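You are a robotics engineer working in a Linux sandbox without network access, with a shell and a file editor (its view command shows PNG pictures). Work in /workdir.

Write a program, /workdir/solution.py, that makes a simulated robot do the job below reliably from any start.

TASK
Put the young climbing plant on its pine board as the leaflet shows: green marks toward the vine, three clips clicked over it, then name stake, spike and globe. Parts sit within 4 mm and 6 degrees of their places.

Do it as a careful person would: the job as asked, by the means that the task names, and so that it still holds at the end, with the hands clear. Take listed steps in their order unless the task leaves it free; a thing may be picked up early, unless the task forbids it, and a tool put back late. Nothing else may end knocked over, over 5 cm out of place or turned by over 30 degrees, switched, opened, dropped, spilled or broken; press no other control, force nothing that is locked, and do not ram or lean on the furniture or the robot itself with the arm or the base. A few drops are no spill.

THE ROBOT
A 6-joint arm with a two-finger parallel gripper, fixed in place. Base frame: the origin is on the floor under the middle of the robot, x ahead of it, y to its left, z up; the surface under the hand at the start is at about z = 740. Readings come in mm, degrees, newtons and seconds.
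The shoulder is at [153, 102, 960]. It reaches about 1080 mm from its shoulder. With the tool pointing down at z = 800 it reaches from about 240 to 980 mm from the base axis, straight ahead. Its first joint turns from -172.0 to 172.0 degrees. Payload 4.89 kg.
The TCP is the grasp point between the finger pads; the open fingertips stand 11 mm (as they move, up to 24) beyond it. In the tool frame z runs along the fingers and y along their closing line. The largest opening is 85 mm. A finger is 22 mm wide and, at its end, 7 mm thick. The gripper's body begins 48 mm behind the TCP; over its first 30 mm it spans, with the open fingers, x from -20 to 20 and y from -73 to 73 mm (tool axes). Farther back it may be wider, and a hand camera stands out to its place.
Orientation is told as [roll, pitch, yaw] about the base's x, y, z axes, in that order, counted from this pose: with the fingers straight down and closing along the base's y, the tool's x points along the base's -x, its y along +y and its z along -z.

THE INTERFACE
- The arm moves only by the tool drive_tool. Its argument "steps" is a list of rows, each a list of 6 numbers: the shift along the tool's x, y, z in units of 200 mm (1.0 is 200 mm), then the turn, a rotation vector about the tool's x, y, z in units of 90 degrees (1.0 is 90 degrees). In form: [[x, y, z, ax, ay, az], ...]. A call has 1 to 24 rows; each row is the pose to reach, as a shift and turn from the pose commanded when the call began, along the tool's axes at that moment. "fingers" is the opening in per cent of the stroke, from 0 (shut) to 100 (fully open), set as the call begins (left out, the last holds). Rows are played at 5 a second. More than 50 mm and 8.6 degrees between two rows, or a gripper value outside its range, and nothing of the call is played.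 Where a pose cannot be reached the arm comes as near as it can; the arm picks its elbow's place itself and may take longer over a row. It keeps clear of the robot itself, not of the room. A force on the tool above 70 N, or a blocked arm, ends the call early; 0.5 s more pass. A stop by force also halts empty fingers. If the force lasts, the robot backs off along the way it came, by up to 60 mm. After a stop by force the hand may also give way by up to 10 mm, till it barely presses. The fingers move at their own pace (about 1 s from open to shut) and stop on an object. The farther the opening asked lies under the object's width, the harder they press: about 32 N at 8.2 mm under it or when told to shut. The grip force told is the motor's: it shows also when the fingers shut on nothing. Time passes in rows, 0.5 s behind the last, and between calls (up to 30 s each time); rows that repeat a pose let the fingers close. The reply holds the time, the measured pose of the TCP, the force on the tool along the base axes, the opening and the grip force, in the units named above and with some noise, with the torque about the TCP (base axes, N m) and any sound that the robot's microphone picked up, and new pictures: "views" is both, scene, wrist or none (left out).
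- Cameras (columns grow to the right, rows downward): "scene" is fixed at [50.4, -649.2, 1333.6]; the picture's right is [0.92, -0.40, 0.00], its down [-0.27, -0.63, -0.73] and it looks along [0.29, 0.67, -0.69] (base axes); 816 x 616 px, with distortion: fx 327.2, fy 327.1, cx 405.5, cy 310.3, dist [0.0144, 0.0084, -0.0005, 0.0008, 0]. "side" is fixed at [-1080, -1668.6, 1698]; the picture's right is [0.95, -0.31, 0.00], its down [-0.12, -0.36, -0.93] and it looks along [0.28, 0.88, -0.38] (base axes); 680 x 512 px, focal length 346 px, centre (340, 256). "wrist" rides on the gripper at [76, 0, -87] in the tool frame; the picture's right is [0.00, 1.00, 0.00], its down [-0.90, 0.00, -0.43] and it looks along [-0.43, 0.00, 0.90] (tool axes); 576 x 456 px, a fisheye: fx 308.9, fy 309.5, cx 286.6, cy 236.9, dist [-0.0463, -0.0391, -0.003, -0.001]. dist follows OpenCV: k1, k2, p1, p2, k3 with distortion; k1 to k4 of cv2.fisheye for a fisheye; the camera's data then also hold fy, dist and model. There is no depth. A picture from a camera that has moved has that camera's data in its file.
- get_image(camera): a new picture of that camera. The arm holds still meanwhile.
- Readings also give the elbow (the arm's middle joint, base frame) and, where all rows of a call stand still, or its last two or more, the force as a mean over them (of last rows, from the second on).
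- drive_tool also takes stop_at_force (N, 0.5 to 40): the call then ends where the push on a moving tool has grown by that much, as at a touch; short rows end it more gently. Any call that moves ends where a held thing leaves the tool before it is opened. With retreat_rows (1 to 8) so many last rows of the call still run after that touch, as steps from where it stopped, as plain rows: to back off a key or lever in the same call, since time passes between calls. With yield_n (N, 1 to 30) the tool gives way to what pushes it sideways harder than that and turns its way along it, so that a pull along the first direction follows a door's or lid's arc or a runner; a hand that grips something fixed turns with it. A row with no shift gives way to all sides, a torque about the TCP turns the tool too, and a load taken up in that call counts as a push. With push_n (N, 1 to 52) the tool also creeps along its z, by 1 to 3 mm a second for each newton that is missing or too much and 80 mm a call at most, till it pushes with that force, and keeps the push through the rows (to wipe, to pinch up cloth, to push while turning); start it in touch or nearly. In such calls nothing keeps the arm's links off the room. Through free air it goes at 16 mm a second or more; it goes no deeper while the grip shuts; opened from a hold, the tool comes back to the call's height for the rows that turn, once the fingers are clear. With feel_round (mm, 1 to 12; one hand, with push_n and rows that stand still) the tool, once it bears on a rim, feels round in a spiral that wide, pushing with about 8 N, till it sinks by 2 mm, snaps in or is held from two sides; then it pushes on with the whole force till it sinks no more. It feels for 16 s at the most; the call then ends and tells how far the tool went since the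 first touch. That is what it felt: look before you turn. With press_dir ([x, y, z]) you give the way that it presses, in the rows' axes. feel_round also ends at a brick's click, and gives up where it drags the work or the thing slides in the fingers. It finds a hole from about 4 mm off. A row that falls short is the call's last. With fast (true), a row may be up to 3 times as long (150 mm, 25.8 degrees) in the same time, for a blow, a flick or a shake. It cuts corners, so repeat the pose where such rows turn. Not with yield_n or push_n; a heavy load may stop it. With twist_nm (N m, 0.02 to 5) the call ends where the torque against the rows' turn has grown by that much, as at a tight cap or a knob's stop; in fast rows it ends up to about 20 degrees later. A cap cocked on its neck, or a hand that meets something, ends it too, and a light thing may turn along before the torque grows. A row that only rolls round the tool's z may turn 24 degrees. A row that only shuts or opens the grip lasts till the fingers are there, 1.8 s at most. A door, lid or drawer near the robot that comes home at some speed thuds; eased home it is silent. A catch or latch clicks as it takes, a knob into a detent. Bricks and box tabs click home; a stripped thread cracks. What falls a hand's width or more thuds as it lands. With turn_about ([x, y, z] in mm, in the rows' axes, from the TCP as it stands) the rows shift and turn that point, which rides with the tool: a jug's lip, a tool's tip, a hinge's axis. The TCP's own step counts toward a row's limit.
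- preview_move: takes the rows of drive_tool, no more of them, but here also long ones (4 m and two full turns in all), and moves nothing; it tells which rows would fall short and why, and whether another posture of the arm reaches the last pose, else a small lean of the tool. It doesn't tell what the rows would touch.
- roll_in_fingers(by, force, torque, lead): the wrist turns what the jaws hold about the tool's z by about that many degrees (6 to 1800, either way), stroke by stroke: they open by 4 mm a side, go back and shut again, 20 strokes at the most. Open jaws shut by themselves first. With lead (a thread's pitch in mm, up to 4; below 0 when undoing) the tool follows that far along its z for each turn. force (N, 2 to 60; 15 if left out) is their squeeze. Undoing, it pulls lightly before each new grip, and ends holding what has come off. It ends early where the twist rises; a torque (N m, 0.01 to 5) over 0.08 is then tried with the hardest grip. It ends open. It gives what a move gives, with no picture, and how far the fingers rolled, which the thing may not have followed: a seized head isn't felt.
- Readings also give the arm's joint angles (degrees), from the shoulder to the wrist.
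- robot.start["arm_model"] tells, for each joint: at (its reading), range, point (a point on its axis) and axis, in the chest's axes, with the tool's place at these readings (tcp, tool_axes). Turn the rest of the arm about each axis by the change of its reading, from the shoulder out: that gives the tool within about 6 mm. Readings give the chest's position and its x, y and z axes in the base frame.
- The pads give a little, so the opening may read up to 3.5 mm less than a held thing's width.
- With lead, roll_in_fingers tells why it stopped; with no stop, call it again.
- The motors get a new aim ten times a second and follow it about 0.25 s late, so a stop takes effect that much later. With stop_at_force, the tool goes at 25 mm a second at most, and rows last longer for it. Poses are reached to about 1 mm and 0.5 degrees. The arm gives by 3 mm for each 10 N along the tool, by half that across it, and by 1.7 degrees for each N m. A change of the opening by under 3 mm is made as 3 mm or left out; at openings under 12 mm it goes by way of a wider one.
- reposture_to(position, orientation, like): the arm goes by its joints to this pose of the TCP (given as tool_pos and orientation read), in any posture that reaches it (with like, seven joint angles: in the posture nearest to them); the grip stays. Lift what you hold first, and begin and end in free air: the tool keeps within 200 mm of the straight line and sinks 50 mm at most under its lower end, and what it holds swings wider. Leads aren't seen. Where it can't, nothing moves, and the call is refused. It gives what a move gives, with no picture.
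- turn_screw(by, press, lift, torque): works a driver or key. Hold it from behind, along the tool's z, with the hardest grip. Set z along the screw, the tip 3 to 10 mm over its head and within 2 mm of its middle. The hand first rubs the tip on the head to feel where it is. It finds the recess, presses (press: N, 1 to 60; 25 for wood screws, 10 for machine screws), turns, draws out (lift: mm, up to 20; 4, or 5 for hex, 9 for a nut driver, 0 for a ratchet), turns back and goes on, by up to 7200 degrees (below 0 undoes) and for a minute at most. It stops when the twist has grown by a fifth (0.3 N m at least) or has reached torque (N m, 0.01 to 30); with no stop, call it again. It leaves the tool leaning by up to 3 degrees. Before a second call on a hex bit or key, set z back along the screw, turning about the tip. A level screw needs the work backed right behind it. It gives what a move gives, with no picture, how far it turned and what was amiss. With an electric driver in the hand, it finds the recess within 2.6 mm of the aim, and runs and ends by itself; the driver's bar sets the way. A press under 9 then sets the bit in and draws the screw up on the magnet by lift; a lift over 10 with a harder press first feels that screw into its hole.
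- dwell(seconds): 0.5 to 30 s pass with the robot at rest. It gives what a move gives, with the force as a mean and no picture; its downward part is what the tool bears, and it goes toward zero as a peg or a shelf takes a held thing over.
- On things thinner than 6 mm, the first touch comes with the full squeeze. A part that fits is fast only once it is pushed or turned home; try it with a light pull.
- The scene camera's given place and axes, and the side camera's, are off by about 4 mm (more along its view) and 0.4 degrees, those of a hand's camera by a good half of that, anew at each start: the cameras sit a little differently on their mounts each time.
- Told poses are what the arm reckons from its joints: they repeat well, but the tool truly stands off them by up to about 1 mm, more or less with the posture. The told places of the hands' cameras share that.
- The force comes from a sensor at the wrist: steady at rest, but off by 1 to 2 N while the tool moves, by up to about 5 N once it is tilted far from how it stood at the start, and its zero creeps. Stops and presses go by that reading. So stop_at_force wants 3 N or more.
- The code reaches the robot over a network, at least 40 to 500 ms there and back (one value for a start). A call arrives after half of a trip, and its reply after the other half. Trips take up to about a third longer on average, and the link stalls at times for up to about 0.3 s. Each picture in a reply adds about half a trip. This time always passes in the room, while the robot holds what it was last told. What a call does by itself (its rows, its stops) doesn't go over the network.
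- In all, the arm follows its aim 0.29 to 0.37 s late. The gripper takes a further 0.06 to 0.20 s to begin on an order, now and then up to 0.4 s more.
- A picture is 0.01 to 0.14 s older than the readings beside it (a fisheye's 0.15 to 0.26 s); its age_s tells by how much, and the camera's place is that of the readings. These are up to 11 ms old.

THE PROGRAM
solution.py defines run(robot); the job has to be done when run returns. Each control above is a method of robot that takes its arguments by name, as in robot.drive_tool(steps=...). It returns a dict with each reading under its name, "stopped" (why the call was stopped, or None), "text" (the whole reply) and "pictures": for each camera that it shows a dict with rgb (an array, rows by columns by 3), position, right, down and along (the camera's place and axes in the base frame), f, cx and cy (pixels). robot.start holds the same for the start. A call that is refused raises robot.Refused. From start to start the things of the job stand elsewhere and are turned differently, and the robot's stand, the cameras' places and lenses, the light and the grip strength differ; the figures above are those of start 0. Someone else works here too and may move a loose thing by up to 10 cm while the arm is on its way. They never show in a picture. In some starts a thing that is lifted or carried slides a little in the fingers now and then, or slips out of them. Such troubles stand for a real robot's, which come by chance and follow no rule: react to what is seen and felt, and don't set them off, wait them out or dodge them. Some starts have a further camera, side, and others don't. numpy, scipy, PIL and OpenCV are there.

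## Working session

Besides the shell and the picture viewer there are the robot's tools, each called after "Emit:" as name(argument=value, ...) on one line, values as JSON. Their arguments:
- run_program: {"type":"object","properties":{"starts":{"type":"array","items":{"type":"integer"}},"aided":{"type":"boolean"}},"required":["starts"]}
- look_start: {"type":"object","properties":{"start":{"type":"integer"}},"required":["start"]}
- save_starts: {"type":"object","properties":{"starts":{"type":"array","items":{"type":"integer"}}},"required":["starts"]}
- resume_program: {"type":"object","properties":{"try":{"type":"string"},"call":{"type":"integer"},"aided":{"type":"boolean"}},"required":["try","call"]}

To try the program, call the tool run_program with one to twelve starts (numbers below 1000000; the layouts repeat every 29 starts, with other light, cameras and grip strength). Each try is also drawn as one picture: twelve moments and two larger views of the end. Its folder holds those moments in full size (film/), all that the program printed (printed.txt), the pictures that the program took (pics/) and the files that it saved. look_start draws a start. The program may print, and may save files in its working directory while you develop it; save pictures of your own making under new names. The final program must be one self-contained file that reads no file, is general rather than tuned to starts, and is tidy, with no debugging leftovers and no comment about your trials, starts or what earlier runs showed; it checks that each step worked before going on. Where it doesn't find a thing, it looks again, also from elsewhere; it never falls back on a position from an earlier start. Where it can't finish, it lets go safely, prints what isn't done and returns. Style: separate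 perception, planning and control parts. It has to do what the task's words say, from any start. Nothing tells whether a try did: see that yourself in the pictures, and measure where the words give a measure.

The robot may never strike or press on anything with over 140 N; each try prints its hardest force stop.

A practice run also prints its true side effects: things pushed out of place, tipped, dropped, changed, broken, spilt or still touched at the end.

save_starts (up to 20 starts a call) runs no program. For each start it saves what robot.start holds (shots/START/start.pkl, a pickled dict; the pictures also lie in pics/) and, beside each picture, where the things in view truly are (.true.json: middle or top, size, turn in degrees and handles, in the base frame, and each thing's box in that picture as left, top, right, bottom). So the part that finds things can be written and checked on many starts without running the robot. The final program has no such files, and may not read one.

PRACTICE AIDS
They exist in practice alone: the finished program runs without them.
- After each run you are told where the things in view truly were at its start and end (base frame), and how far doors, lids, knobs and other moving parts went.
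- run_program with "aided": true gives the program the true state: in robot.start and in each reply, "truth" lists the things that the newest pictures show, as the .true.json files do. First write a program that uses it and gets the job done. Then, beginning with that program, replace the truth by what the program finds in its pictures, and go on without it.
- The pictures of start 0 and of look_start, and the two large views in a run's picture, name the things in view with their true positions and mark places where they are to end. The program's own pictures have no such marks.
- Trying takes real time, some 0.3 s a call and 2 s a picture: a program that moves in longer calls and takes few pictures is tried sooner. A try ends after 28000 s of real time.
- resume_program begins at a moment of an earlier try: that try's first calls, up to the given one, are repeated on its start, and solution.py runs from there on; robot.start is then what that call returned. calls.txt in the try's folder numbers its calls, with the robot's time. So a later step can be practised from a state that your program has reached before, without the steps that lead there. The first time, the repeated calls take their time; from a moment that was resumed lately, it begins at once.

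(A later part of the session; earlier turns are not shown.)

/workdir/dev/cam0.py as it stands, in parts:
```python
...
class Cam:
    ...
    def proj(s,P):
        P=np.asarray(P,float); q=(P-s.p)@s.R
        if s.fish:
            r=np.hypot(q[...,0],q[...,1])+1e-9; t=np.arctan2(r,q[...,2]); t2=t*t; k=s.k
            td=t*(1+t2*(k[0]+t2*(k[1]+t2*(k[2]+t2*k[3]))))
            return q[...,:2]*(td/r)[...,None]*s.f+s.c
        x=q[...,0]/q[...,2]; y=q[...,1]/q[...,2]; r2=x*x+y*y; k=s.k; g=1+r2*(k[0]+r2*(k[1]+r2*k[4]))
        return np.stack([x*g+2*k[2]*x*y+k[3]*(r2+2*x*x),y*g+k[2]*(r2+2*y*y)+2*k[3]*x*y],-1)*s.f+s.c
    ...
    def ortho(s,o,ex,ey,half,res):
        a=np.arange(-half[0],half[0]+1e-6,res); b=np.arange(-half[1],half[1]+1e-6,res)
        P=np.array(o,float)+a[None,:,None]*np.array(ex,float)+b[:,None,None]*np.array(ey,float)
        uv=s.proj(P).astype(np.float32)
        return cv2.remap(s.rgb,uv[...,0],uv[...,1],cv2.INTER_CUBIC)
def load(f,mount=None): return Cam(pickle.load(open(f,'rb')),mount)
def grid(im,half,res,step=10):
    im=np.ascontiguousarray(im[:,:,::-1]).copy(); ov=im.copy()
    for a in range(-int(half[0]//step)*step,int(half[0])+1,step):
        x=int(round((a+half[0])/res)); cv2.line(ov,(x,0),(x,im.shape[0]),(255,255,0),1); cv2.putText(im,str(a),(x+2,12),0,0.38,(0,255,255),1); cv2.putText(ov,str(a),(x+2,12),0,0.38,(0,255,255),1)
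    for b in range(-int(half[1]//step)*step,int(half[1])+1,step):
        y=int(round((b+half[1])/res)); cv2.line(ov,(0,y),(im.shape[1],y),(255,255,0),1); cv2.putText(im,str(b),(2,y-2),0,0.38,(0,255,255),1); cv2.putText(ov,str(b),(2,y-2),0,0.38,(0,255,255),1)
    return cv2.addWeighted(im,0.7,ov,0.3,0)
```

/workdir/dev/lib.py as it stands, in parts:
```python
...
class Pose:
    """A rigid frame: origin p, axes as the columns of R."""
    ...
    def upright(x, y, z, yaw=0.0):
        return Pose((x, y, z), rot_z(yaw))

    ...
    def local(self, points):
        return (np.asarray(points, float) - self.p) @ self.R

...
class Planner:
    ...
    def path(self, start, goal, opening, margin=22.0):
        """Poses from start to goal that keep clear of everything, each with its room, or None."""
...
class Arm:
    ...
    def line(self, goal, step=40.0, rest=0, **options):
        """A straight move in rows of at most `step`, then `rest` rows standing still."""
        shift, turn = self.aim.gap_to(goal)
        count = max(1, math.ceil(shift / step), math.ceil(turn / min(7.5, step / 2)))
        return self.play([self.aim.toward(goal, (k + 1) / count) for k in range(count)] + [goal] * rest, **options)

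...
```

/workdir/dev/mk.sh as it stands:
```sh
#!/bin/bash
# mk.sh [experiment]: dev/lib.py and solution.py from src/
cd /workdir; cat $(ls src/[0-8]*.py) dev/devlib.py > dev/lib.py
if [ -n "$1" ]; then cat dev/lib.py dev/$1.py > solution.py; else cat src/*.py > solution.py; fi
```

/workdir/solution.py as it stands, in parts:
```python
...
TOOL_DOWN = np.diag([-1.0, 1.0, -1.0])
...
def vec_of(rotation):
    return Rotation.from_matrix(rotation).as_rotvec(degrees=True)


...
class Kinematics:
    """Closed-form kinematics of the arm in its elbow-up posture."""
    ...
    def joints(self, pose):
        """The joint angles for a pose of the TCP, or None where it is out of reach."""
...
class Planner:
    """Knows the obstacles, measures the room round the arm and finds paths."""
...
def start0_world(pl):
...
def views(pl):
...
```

```bash
cd /workdir; cat > dev/carve.py <<'E'
import sys,glob; sys.path.insert(0,'dev')
from cam0 import *
from lib import Pose,rot_z
m=np.load('dev/mount0.npy')
A=[load(f,m) for f in sorted(glob.glob('runs/015_start0/A*.pkl'))]; B=[load(f,m) for f in sorted(glob.glob('runs/017_start0/B*.pkl'))]
F=Pose.upright(571,-30.4,749,-1)
pairs=[]
for a in A:
    b=min(B,key=lambda b:np.linalg.norm(b.p-a.p))
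    if np.linalg.norm(b.p-a.p)>3: continue
    ga,gb=[cv2.cvtColor(x.rgb,cv2.COLOR_RGB2GRAY) for x in (a,b)]
    fl=cv2.calcOpticalFlowFarneback(ga,gb,None,0.5,1,61,3,7,1.5,0); fl=np.clip(fl,-1.5,1.5)
    yy,xx=np.mgrid[:456,:576].astype(np.float32)
    bb=cv2.remap(b.rgb,xx+fl[...,0],yy+fl[...,1],cv2.INTER_LINEAR).astype(np.float32); aa=a.rgb.astype(np.float32)
    la,lb=np.log(cv2.GaussianBlur(aa,(0,0),0.7)+12),np.log(cv2.GaussianBlur(bb,(0,0),0.7)+12)
    d=la-lb; ok=ga>60; d-=np.median(d[ok],axis=0)
    lum=d.mean(2); chroma=np.linalg.norm(d-lum[...,None],axis=2)
    sc=np.maximum(np.abs(lum)/0.16,chroma/0.05)
    unknown=(gb<48)&(yy>270)|(gb<8)
    pairs.append((a,sc,unknown))
print(len(pairs))
cv2.imwrite('v/b.png',np.vstack([np.hstack([np.clip(p[1]*100,0,255).astype(np.uint8) for p in pairs[i:i+3]]) for i in (0,3)]))
g=np.stack(np.meshgrid(np.arange(-30,55,1.),np.arange(-135,135,1.),np.arange(45,345,1.),indexing='ij'),-1); sh=g.shape[:3]; g=g.reshape(-1,3).astype(np.float32)
idx=np.arange(len(g)); miss=np.zeros(len(g),np.int8)
for a,sc,unk in pairs:
    fg=cv2.morphologyEx((sc>1).astype(np.uint8),cv2.MORPH_CLOSE,np.ones((3,3),np.uint8)); fg=cv2.dilate(fg,np.ones((2,2),np.uint8)) if 0 else fg
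    fg=(fg>0)|unk
    uv=np.rint(a.proj(F(g[idx]))).astype(int); ins=(uv[:,0]>=0)&(uv[:,0]<576)&(uv[:,1]>=0)&(uv[:,1]<456)
    bad=np.zeros(len(idx),bool); bad[ins]=~fg[uv[ins,1],uv[ins,0]]
    miss[idx[bad]]+=1; idx=idx[miss[idx]<=6]
np.savez('dev/carved.npz',p=g[idx],miss=miss[idx]); print(np.bincount(miss[idx]))
E
python3 dev/carve.py; cat > dev/t2.py <<'E'
import numpy as np,cv2
d=np.load('dev/carved.npz'); p,ms=d['p'],d['miss']; S=3.5
def draw(P,ms,ax,rng,sgn):
    im=np.zeros((int((rng[1][1]-rng[1][0])*S),int((rng[0][1]-rng[0][0])*S),3),np.uint8)
    for th,col in ((5,(90,60,60)),(3,(0,160,0)),(1,(200,255,200))):
        q=P[ms<=th]
        for u,v in np.unique(q[:,ax],axis=0):
            x=int((sgn*u-rng[0][0])*S); y=int((rng[1][1]-v)*S); cv2.rectangle(im,(x-1,y-1),(x+2,y+2),col,-1)
    for u in range(-140,141,20):
        x=int((sgn*u-rng[0][0])*S); cv2.line(im,(x,0),(x,2000),(60,60,60),1); cv2.putText(im,str(u),(x,12),0,0.4,(0,255,255))
    for v in range(-40,350,20):
        y=int((rng[1][1]-v)*S); cv2.line(im,(0,y),(2000,y),(60,60,60),1); cv2.putText(im,str(v),(0,y),0,0.4,(0,255,255))
    return im
a=draw(p,ms,[1,2],((-140,140),(40,350)),-1)
for z in (113,183,253): cv2.rectangle(a,(int((140-16.6)*S),int((350-z-7)*S)),(int((140+16.6)*S),int((350-z+7)*S)),(0,0,255),1)
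L=p[:,1]>-4; R=p[:,1]<4
cv2.imwrite('v/a.png',np.hstack([a,draw(p[L],ms[L],[0,2],((-35,60),(40,350)),1),draw(p[R],ms[R],[0,2],((-35,60),(40,350)),1)]))
E
python3 dev/t2.py
```

```text
3Traceback (most recent call last):
  File "/workdir/dev/carve.py", line 22, in <module>
    cv2.imwrite('v/b.png',np.vstack([np.hstack([np.clip(p[1]*100,0,255).astype(np.uint8) for p in pairs[i:i+3]]) for i in (0,3)]))
                                     ~~~~~~~~~^^^^^^^^^^^^^^^^^^^^^^^^^^^^^^^^^^^^^^^^^^^^^^^^^^^^^^^^^^^^^^^^^^
    return _nx.concatenate(arrs, 1, dtype=dtype, casting=casting)
           ~~~~~~~~~~~~~~~^^^^^^^^^^^^^^^^^^^^^^^^^^^^^^^^^^^^^^^
ValueError: need at least one array to concatenate
Traceback (most recent call last):
  File "/workdir/dev/t2.py", line 2, in <module>
    d=np.load('dev/carved.npz'); p,ms=d['p'],d['miss']; S=3.5
FileNotFoundError: [Errno 2] No such file or directory: 'dev/carved.npz'
```

View /workdir/v/a.png

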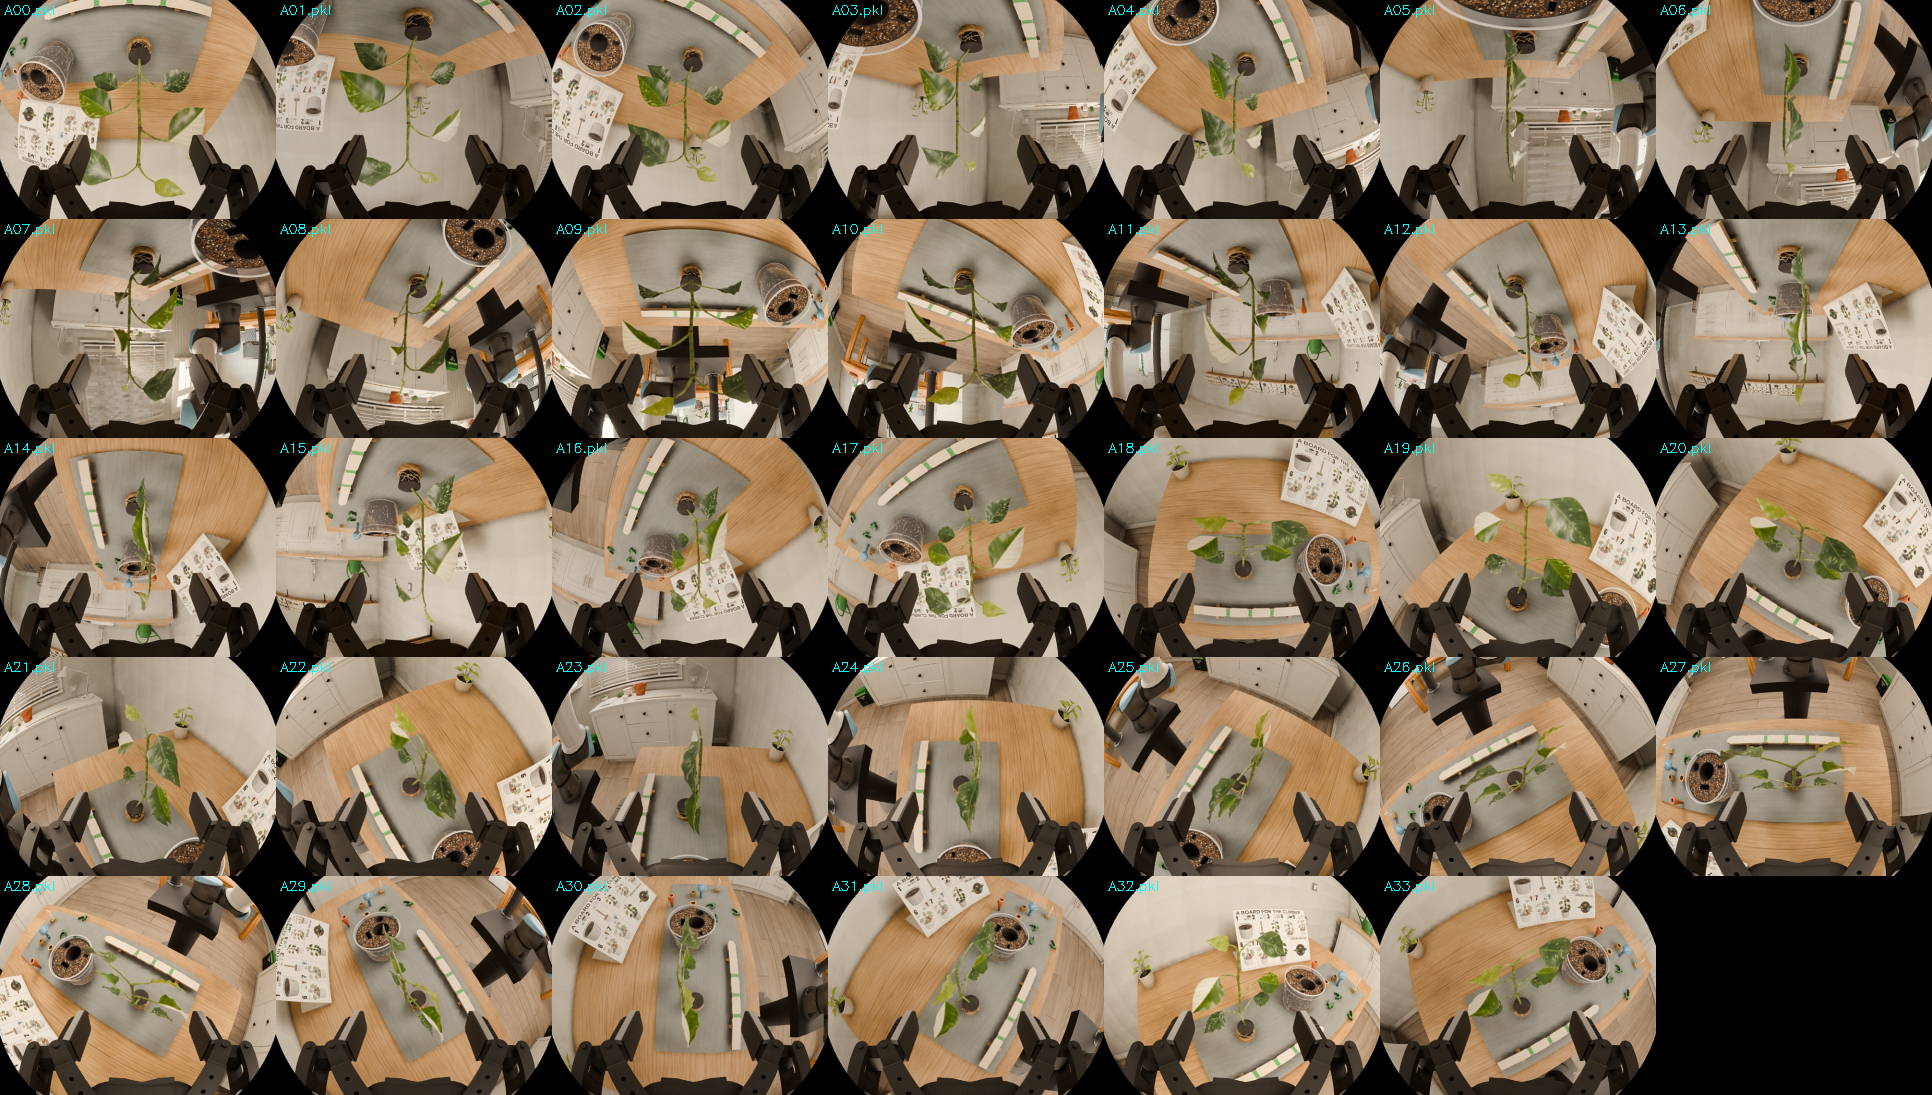

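```bash
cd /workdir; python3 - <<'E'
import sys,glob,pickle,numpy as np
A=[pickle.load(open(f,'rb')) for f in sorted(glob.glob('runs/015_start0/A*.pkl'))]; B=[pickle.load(open(f,'rb')) for f in sorted(glob.glob('runs/017_start0/B*.pkl'))]
print(len(A),len(B))
for a in A[:12]:
    b=min(B,key=lambda b:np.linalg.norm(np.subtract(b['position'],a['position'])))
    print(a['tool_pos'],a['orientation'],b['tool_pos'],b['orientation'],a.get('age_s'))
E
```

```text
34 35
[488.0, -30.6, 1054.9] [-0.3, -29.9, 0.1] [491.3, -31.4, 1055.6] [1.0, -29.1, -0.6] 0.178
[466.7, -98.3, 992.5] [0.0, -60.0, 30.1] [468.9, -98.0, 992.4] [1.9, -59.5, 28.2] 0.196
[458.3, -103.3, 1088.7] [0.1, -30.1, 29.9] [461.1, -104.7, 1089.3] [1.3, -29.8, 29.3] 0.186
[486.6, -199.9, 996.9] [0.3, -60.0, 59.9] [488.1, -200.1, 996.1] [2.7, -59.9, 57.6] 0.192
[499.3, -178.2, 1105.7] [0.1, -30.2, 59.7] [503.0, -179.7, 1104.4] [1.3, -30.1, 59.3] 0.186
[584.4, -226.2, 997.3] [-0.1, -60.0, 90.1] [586.1, -226.1, 994.0] [1.4, -60.7, 88.5] 0.206
[584.7, -201.0, 1105.6] [0.1, -30.3, 89.8] [587.8, -203.1, 1103.1] [1.0, -30.8, 89.3] 0.177
[682.9, -200.0, 996.9] [-0.2, -60.1, 120.3] [683.8, -200.0, 992.8] [0.9, -61.0, 119.2] 0.18
[670.0, -178.3, 1105.5] [-0.1, -30.2, 120.1] [673.0, -179.8, 1102.0] [0.6, -30.9, 119.4] 0.207
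[681.1, -30.3, 1054.1] [-0.2, -29.9, -179.9] [684.6, -31.7, 1052.4] [-1.1, -31.0, -179.6] 0.198
[689.7, 29.9, 1071.9] [0.0, -29.8, -150.1] [692.7, 29.2, 1070.1] [-1.2, -30.5, -149.5] 0.209
[682.9, 138.9, 997.2] [-0.3, -59.8, -120.0] [684.8, 139.1, 996.9] [-2.0, -59.8, -118.4] 0.209
```

```bash
cd /workdir; python3 - <<'E'
import sys,glob,pickle,numpy as np; sys.path.insert(0,'.')
from solution import *
d=pickle.load(open('shots/0/start.pkl','rb')); pl=Planner(Kinematics(d)); start0_world(pl)
V=views(pl); V=[v for v in V if v[2]==0]+[v for v in V if v[2]!=0]
for k in range(34,-1,-1):
    b=pickle.load(open(f'runs/017_start0/B{k:02d}.pkl','rb')); P=Pose(b['tool_pos'],Rotation.from_euler('xyz',b['orientation'],degrees=True).as_matrix()@TOOL_DOWN)
    print(k,(P.p-V[k][4].p).round(1),vec_of(P.R@V[k][4].R.T).round(1),pl.kin.joints(P) is not None and pl.kin.joints(P).round())
E
```

```text
34 [1.  0.2 1.1] [-0.1  0.2  0. ] [  -8.  -21.  125.  142.  104. -163.]
33 [1.1 0.7 1.9] [-0.2  0.4 -0. ] [   6.   -2.  152.  216.  123. -166.]
32 [0.9 0.8 1.5] [-0.3  0.1  0. ] [   6.   -7.  111.  123.  126. -121.]
31 [1.  0.5 1.6] [-0.3  0.2 -0.2] [  8.   8.  89.  90. 130. -80.]
30 [1.  0.7 1. ] [-0.1  0.  -0. ] [  4.  24.  64.  63. 122. -49.]
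29 [1.  1.1 0.9] [-0.3  0.2  0. ] [ -3.  37.  41.  43. 111. -27.]
28 [0.8 0.5 1.1] [-0.2  0.2 -0.2] [-12.  42.  37.  39.  98.  -9.]
27 [0.8 0.8 1.2] [-0.3  0.2 -0.1] [-22.  41.  34.  35.  85.   7.]
26 [1.3 1.1 1.1] [-0.   0.1  0.3] [-31.  28.  55.  47.  72.  23.]
25 [1.3 0.5 1.3] [0.1 0.2 0.2] [-40.  13.  78.  62.  61.  42.]
24 [1.1 0.6 1.2] [-0.1  0.3 -0. ] [-51.  34.  62.  32.  54.  16.]
23 [0.9 0.6 1.7] [-0.   0.2  0.1] [-46.  -5. 100.  82.  52.  69.]
22 [0.8 0.3 1.8] [-0.1  0.2 -0.1] [-66.   8. 100.  50.  40.  26.]
21 [1.1 0.5 1.6] [-0.1 -0.   0. ] [-47. -22. 120. 108.  51. 107.]
20 [0.7 0.2 1.4] [-0.2  0.2  0.1] [-73. -25. 139.  84.  24.  57.]
19 [0.5 1.  1.4] [-0.2  0.1  0.2] [-33. -30. 129. 135.  70. 153.]
18 [0.8 0.8 0.9] [ 0.1 -0.  -0. ] [ -6. -26. 129. 131. 102.  21.]
17 [1.  0.4 1. ] [0.  0.4 0.1] [  2.   0. 153. 209. 117.  17.]
16 [0.5 0.7 1.2] [-0.1  0.2  0. ] [ 13.  -8. 110. 111. 119.  70.]
15 [ 1.8 -0.5  3.3] [ 0.9  0.9 -0. ] [ 27.   6. 126. 137. 149.  85.]
14 [ 3.7 -1.9  1.9] [ 0.4  1.  -0.1] [ 13.  12.  84.  88. 119. 105.]
13 [ 2.1 -0.3  2.2] [0.8 0.9 0.1] [ 23.  27.  87.  80. 142. 130.]
12 [ 2.9 -2.  -0. ] [ 0.6  0.9 -0.1] [  7.  30.  57.  67. 113. 131.]
11 [ 2.  -0.4  0.1] [ 0.7  0.8 -0.1] [ 14.  51.  43.  44. 128. 152.]
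10 [ 2.6 -1.5 -1.3] [ 0.6  1.  -0.1] [ -4.  37.  50.  60. 106. 150.]
9 [ 3.  -1.7 -2. ] [ 0.9  1.  -0.2] [-13.  38.  50.  57.  96. 168.]
8 [ 2.6 -1.9 -3.4] [ 0.5  0.9 -0.3] [ -34.   35.   47.   54.   77. -156.]
7 [ 1.  -0.5 -4. ] [ 0.7  0.9 -0. ] [ -37.   61.   25.   27.   70. -168.]
6 [ 2.8 -2.3 -2.3] [ 0.8  0.9 -0.2] [ -44.   17.   75.   69.   69. -138.]
5 [ 1.1 -0.4 -2.8] [ 0.7  0.7 -0.3] [ -51.   34.   73.   53.   57. -158.]
4 [ 3.4 -1.8 -1. ] [ 0.7  0.9 -0. ] [ -53.   -3.  100.   83.   63. -116.]
3 [ 0.9 -0.6 -0.7] [ 0.6  1.2 -0.1] [ -65.   10.  109.   74.   45. -144.]
2 [ 2.6 -1.7  0.9] [ 0.9  0.7 -0.1] [-52. -24. 122. 101.  60. -81.]
1 [ 1.6 -0.1  0.3] [ 0.6  0.9 -0.2] [ -68.  -20.  144.  111.   31. -104.]
0 [ 2.9 -1.4  1.2] [ 0.9  0.9 -0.1] [-31. -25. 133. 133.  75. -28.]
```

```bash
cd /workdir
python3 - <<'E'
s=open('dev/carve.py').read()
s=s.replace("if np.linalg.norm(b.p-a.p)>3: continue","""if np.linalg.norm(b.p-a.p)>12: continue
    yy,xx=np.mgrid[:456,:576].astype(np.float32); r=a.ray(np.dstack([xx,yy])); t=np.clip((749-a.p[2])/np.minimum(r[...,2],-1e-3),100,900)
    uv=b.proj(a.p+r*t[...,None]).astype(np.float32); g0=cv2.cvtColor(b.rgb,cv2.COLOR_RGB2GRAY); b=Cam(dict(b.d,rgb=cv2.remap(b.rgb,uv[...,0],uv[...,1],cv2.INTER_LINEAR)))""")
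s=s.replace("unknown=(gb<48)&(yy>270)|(gb<8)","unknown=cv2.dilate(((g0<48)&(yy>270)|(g0<8)).astype(np.uint8),np.ones((5,5),np.uint8))>0")
open('dev/carve.py','w').write(s)
E
time python3 dev/carve.py && python3 dev/t2.py
```

```text
33
[79442 43569 36945 37849 38642 48825 55016]
real	1m12.490s
user	0m45.165s
sys	0m37.019s
```

View /workdir/v/a.png

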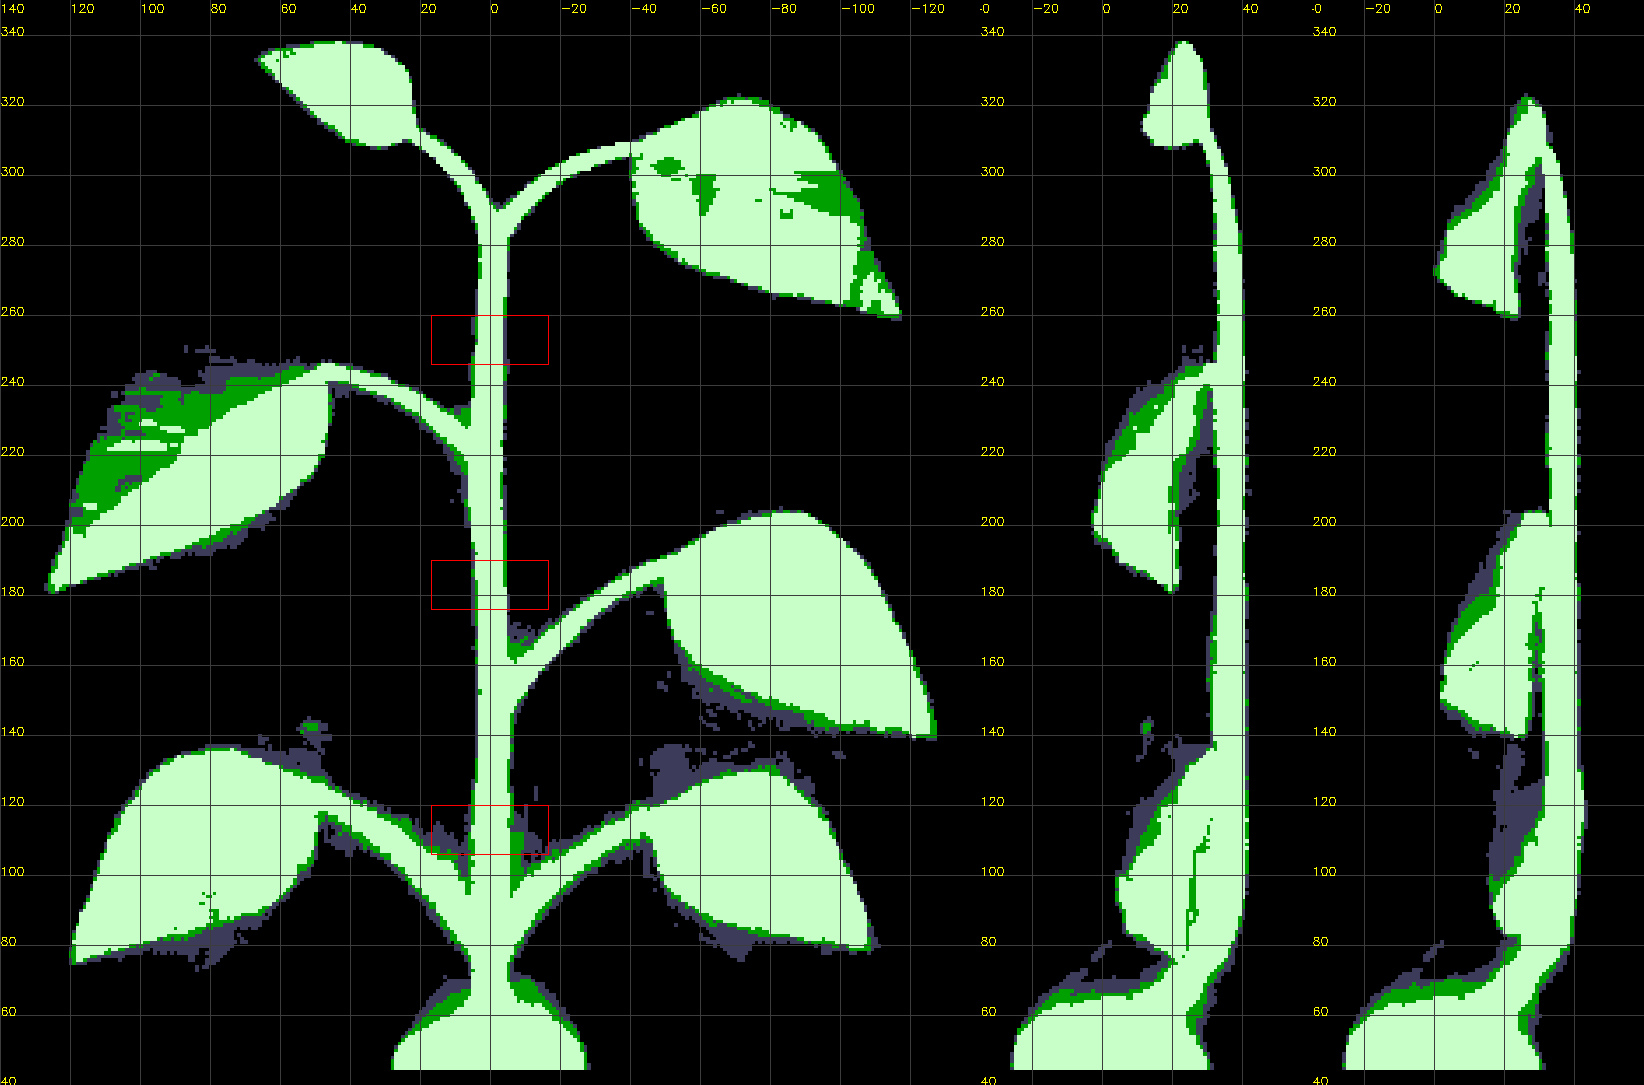

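```bash
cd /workdir; cat > dev/t3.py <<'E'
import numpy as np,cv2,sys,glob; sys.path.insert(0,'dev')
from cam0 import *
from lib import Pose
d=np.load('dev/carved.npz'); p,ms=d['p'],d['miss']
R={'L1':(50,125,70,140),'L2':(47,130,175,258),'L3':(21,70,305,345),'R1':(-112,-45,75,134),'R2':(-130,-47,137,210),'R3':(-120,-40,255,330)}
m=np.load('dev/mount0.npy'); F=Pose.upright(571,-30.4,749,-1)
cs=[load(f'runs/015_start0/A{k:02d}.pkl',m) for k in (0,1,19,32)]
rows=[]
for n,(l0,l1,z0,z1) in R.items():
    q=p[(ms<=(2 if n=='L2' else 0))&(p[:,1]>l0)&(p[:,1]<l1)&(p[:,2]>z0)&(p[:,2]<z1)].astype(float)
    c=q.mean(0); A=np.c_[np.ones(len(q)),q[:,1]-c[1],q[:,2]-c[2]]; co=np.linalg.lstsq(A,q[:,0],rcond=None)[0]; r=q[:,0]-A@co
    print(n,c.round(1),co.round(3),'res',np.percentile(r,[1,10,90,99]).round(1))
    ex=F.R@np.array([-co[1],-1,0]); ey=F.R@np.array([-co[2],0,-1]); c=np.array([0,round((l0+l1)/20)*10,round((z0+z1)/20)*10.]); o=F([co[0]+co[1]*(c[1]-q[:,1].mean())+co[2]*(c[2]-q[:,2].mean()),c[1],c[2]]); print('   centre of picture l,z',c[1:], 'f',F.local(o)[0].round(1))
    rows.append(np.vstack([grid(cs[i].ortho(o,ex,ey,(50,50),0.31),(50,50),0.31,10) for i in ((0,1,3) if n[0]=='L' else (0,1,2))]))
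cv2.imwrite('v/a.png',np.hstack(rows))
for z in range(56,295,16):
    q=p[(ms<=0)&(abs(p[:,1])<8)&(abs(p[:,2]-z)<1)]; print(z,q.mean(0).round(1),end=' | ')
print()
for n,(l0,l1,z0,z1) in {'L1':(10,50,85,130),'L2':(10,47,215,250),'L3':(6,20,290,315),'R1':(-10,-45,85,125),'R2':(-10,-47,150,195),'R3':(-8,-40,285,312)}.items():
    print(n,[p[(ms<=0)&(abs(p[:,1]-l)<1)&(p[:,2]>z0)&(p[:,2]<z1)].mean(0).round(1).tolist() for l in np.linspace(l0,l1-np.sign(l1)*4,4)])
E
python3 dev/t3.py
```

```text
L1 [ 23.7  85.4 108.5] [23.653  0.053  0.363] res [-9.5 -3.6  3.9  6.7]
   centre of picture l,z [ 90. 100.] f 20.8
L2 [ 13.8  77.3 216. ] [13.847  0.298  0.59 ] res [-8.2 -5.3  5.3  8.6]
   centre of picture l,z [ 90. 220.] f 20.0
L3 [ 22.   36.7 322. ] [22.003 -0.372  0.315] res [-4.  -2.5  2.5  4.7]
   centre of picture l,z [ 50. 320.] f 16.4
R1 [ 33.4 -75.7 105. ] [33.39  -0.161  0.381] res [-6.7 -4.2  3.9  6.3]
   centre of picture l,z [-80. 100.] f 32.2
R2 [ 21.6 -92.  171.5] [21.596 -0.111  0.318] res [-10.5  -4.4   4.6   8.9]
   centre of picture l,z [-90. 170.] f 20.9
R3 [ 17.3 -75.4 287.4] [17.285 -0.159  0.472] res [-6.4 -3.5  3.1  6.4]
   centre of picture l,z [-80. 290.] f 19.2
56 [ 1.1  0.2 56. ] | 72 [24.5  0.2 72. ] | 88 [33.  -0.2 88. ] | 104 [ 36.2   0.3 104. ] | 120 [ 36.4  -0.2 120. ] | 136 [ 36.4  -0.7 136. ] | 152 [ 35.9  -2.7 152. ] | 168 [ 36.2  -0.5 168. ] | 184 [ 36.4   0.2 184. ] | 200 [ 36.6   0.9 200. ] | 216 [ 36.7   1.1 216. ] | 232 [ 36.6   0.8 232. ] | 248 [ 36.3   0.5 248. ] | 264 [ 36.3  -0.3 264. ] | 280 [ 35.4  -0.9 280. ] | 
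L1 [[30.700000762939453, 10.0, 91.4000015258789], [32.5, 22.0, 104.0999984741211], [33.79999923706055, 34.0, 114.4000015258789], [34.400001525878906, 46.0, 121.5999984741211]]
L2 [[35.70000076293945, 10.0, 225.89999389648438], [34.599998474121094, 21.0, 234.8000030517578], [33.099998474121094, 32.0, 240.3000030517578], [31.600000381469727, 43.0, 243.39999389648438]]
L3 [[34.400001525878906, 6.0, 296.6000061035156], [32.900001525878906, 9.5, 301.6000061035156], [32.0, 12.5, 304.79998779296875], [30.899999618530273, 16.0, 307.20001220703125]]
R1 [[30.799999237060547, -10.0, 91.0], [32.400001525878906, -20.5, 101.0999984741211], [35.5, -30.399999618530273, 108.69999694824219], [38.900001525878906, -41.0, 114.5999984741211]]
R2 [[35.099998474121094, -10.0, 157.8000030517578], [33.900001525878906, -21.0, 169.8000030517578], [33.29999923706055, -32.0, 178.5], [32.900001525878906, -43.0, 185.5]]
R3 [[34.599998474121094, -8.0, 291.1000061035156], [33.599998474121094, -17.5, 299.29998779296875], [32.79999923706055, -26.5, 304.0], [31.5, -36.0, 307.0]]
```

View /workdir/v/a.png

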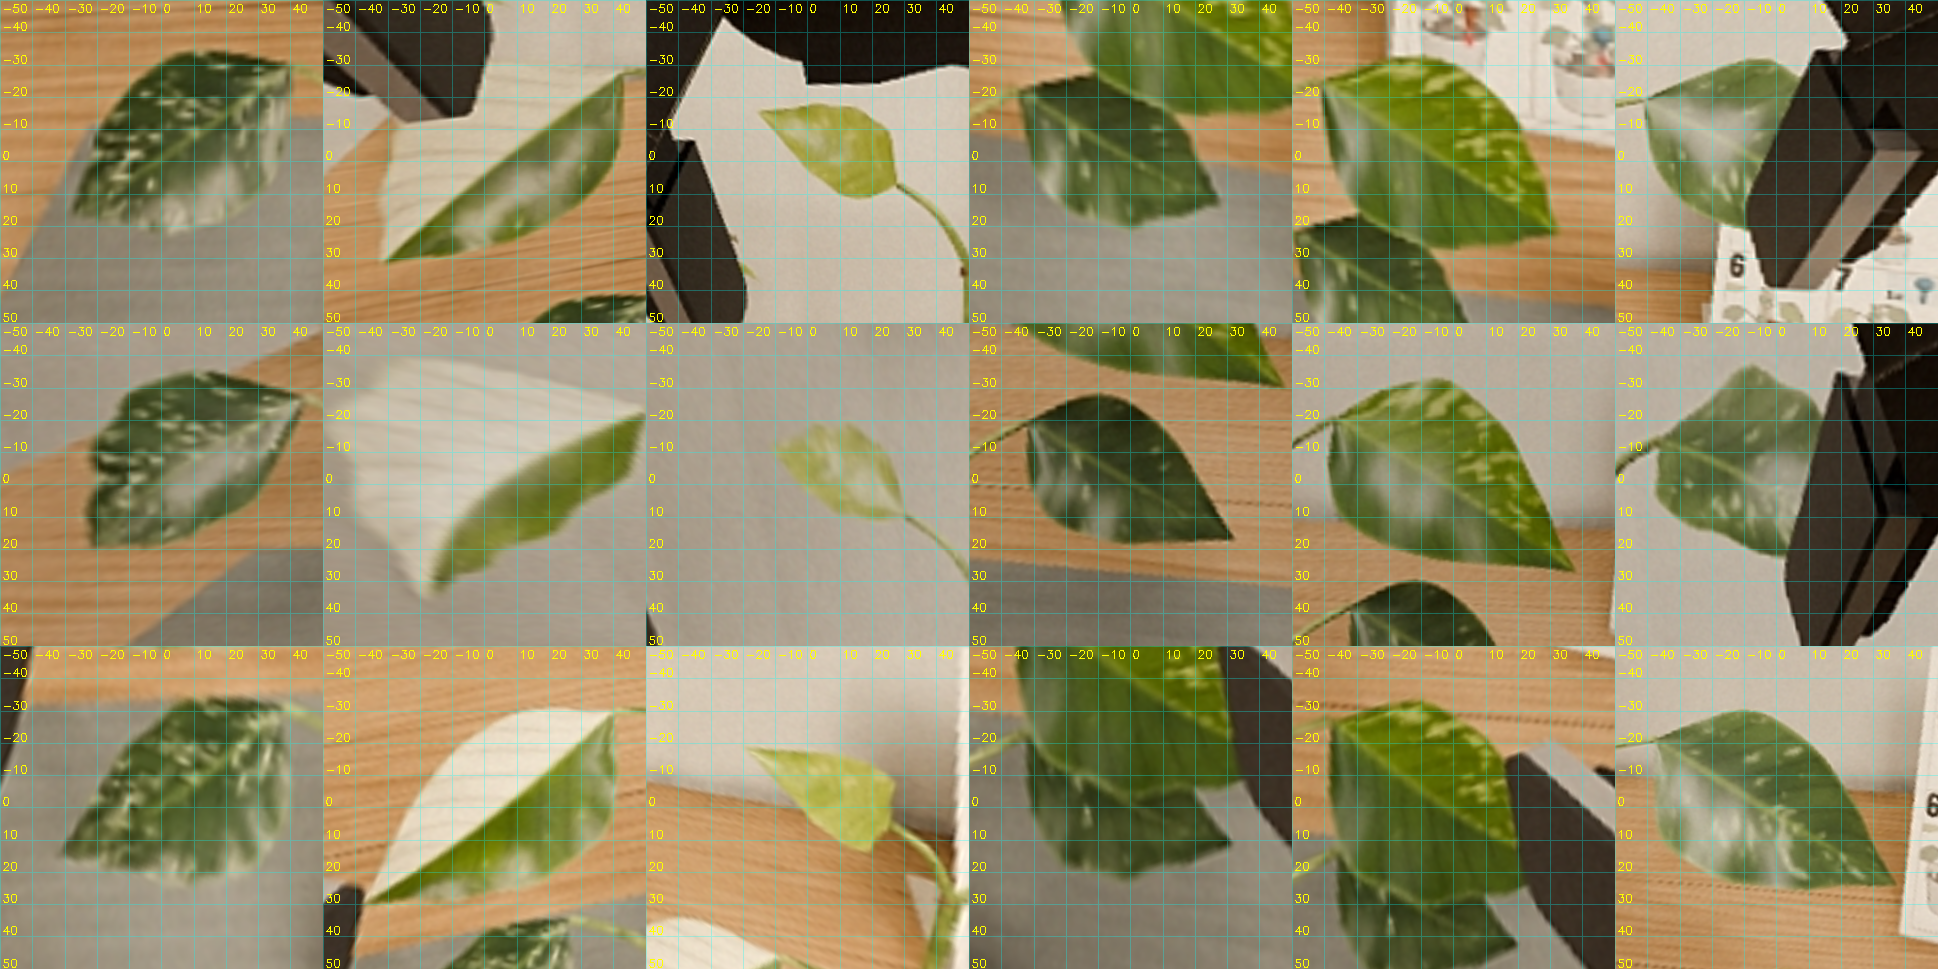

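```bash
cd /workdir; python3 - <<'E'
s=open('dev/carve.py').read()
s=s[:s.index("g=np.stack(np.meshgrid")]+"pickle.dump([(a.d,sc.astype(np.float16),u) for a,sc,u in pairs],open('dev/pairs.pkl','wb'))\n"
exec(s)
E
cat > dev/t4.py <<'E'
import sys; sys.path.insert(0,'dev')
from cam0 import *
from lib import Pose
m=np.load('dev/mount0.npy'); F=Pose.upright(571,-30.4,749,-1)
V=[(Cam(d,m),np.clip(sc.astype(np.float32)-1.3,-1,1)*(~u)) for d,sc,u in pickle.load(open('dev/pairs.pkl','rb'))]
S=np.linspace(0,1,11); W=np.sin(np.pi*S**0.8)**0.9; W[-1]=0
def leaf(x):
    B,T,U,D,M=x.reshape(5,3); mid=B+S[:,None]*(T-B)+(4*S*(1-S))[:,None]*M
    return mid,mid+W[:,None]*U,mid+W[:,None]*D
L={'L1':[(34,50,123),(22,120,75),(0,14,22),(-18,-14,-18),(3,0,2)],'L2':[(31,47,244),(20,127,181),(-16,14,20),(-24,-10,-16),(3,0,2)],'L3':[(30,21,311),(18,67,333),(0,-6,14),(-12,6,-12),(1,0,0)],
'R1':[(39,-44,116),(24,-109,79),(4,-10,22),(-16,12,-16),(3,0,2)],'R2':[(32,-47,187),(24,-127,139),(0,-14,26),(-26,14,-20),(3,0,2)],'R3':[(31,-40,308),(22,-117,259),(-2,-12,26),(-24,12,-18),(3,0,2)]}
L={k:np.array(v,float).ravel() for k,v in L.items()}
def polys(c,x):
    mid,u,d=[c.proj(F(a)) for a in leaf(x)]
    return [np.array([mid[i],mid[i+1],e[i+1],e[i]]) for e in (u,d) for i in range(10)]
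def draw(im,P,o,k=1):
    for q in P: cv2.fillConvexPoly(im,np.rint(((q-o+0.5)*k-0.5)*16).astype(np.int32),1,8,4)
rng=np.random.default_rng(0)
for it in range(2):
  for n in L:
    R=[]
    for c,w in V:
        P=np.vstack(polys(c,L[n])); lo=np.clip(P.min(0)-18,0,None).astype(int); hi=np.minimum(P.max(0)+18,(575,455)).astype(int)
        if np.any(hi-lo<10): continue
        ww=cv2.resize(w[lo[1]:hi[1],lo[0]:hi[0]],None,fx=2,fy=2); oth=np.zeros(ww.shape,np.uint8)
        for k in L:
            if k!=n: draw(oth,polys(c,L[k]),lo,2)
        R.append((c,lo,ww*(1-oth)))
    def score(x):
        s=0
        for c,lo,ww in R:
            im=np.zeros(ww.shape,np.uint8); draw(im,polys(c,x),lo,2); s+=float(ww[im>0].sum())
        return s
    x=L[n]; b=score(x)
    for st in ((4,2,1) if it==0 else (2,1,0.5)):
        for rep in range(3):
            ch=False
            for i in range(15):
                for sg in (1,-1):
                    y=x.copy(); y[i]+=sg*st; s=score(y)
                    if s>b: x,b,ch=y,s,True; break
            if not ch: break
    L[n]=x; print(n,x.reshape(5,3).tolist(),flush=True)
ims=[]
for i in (0,1,3,9,11,15,18,31):
    c=V[i][0]; im=cv2.resize(np.ascontiguousarray(c.rgb[:,:,::-1]),None,fx=1.5,fy=1.5)
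    for x in L.values():
        for a in leaf(x): cv2.polylines(im,[np.rint(((c.proj(F(a))+.5)*1.5-.5)*16).astype(np.int32)],False,(255,0,255),1,16,4)
    ims.append(im[:,190:680])
cv2.imwrite('v/a.png',np.vstack([np.hstack(ims[:4]),np.hstack(ims[4:])]))
E
time python3 dev/t4.py
```

```text
33
L1 [[36.0, 48.0, 127.0], [19.0, 118.0, 82.0], [-3.0, 16.0, 22.0], [-26.0, -14.0, -17.0], [2.0, 0.0, 2.0]]
L2 [[33.0, 44.0, 244.0], [20.0, 126.0, 183.0], [-8.0, 20.0, 25.0], [-33.0, -16.0, -18.0], [2.0, 0.0, 5.0]]
L3 [[30.0, 21.0, 314.0], [21.0, 66.0, 335.0], [-2.0, -6.0, 14.0], [-15.0, 2.0, -12.0], [1.0, -2.0, 0.0]]
R1 [[41.0, -40.0, 117.0], [35.0, -108.0, 81.0], [-2.0, -16.0, 23.0], [-25.0, 7.0, -14.0], [2.0, -1.0, 4.0]]
R2 [[34.0, -50.0, 191.0], [21.0, -126.0, 144.0], [-5.0, -13.0, 26.0], [-30.0, 15.0, -23.0], [3.0, 0.0, 3.0]]
R3 [[32.0, -40.0, 309.0], [19.0, -114.0, 264.0], [-2.0, -14.0, 26.0], [-28.0, 16.0, -18.0], [1.0, 0.0, 2.0]]
L1 [[36.0, 48.0, 127.0], [19.0, 118.0, 82.0], [-3.0, 16.0, 22.0], [-25.5, -14.0, -17.0], [2.0, 0.0, 2.0]]
L2 [[33.0, 43.5, 244.0], [19.0, 126.0, 183.0], [-6.0, 20.0, 25.0], [-31.5, -16.0, -17.5], [2.0, 0.0, 5.0]]
L3 [[30.5, 21.5, 312.5], [22.0, 67.5, 335.5], [-1.0, -6.5, 13.5], [-15.0, 3.5, -11.5], [-0.5, -4.5, 0.0]]
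R1 [[41.0, -40.0, 117.5], [36.0, -108.5, 80.0], [-2.0, -14.5, 22.5], [-25.0, 7.0, -15.0], [2.0, -1.0, 4.5]]
R2 [[34.5, -49.5, 191.0], [23.0, -127.0, 143.0], [-6.0, -13.0, 26.0], [-31.0, 15.0, -22.0], [2.5, 0.0, 3.5]]
R3 [[32.0, -40.0, 308.0], [20.0, -114.0, 263.5], [-2.0, -14.5, 26.5], [-28.0, 15.5, -18.0], [0.0, 0.0, 3.0]]
real	1m0.047s
user	0m59.659s
sys	0m0.257s
```

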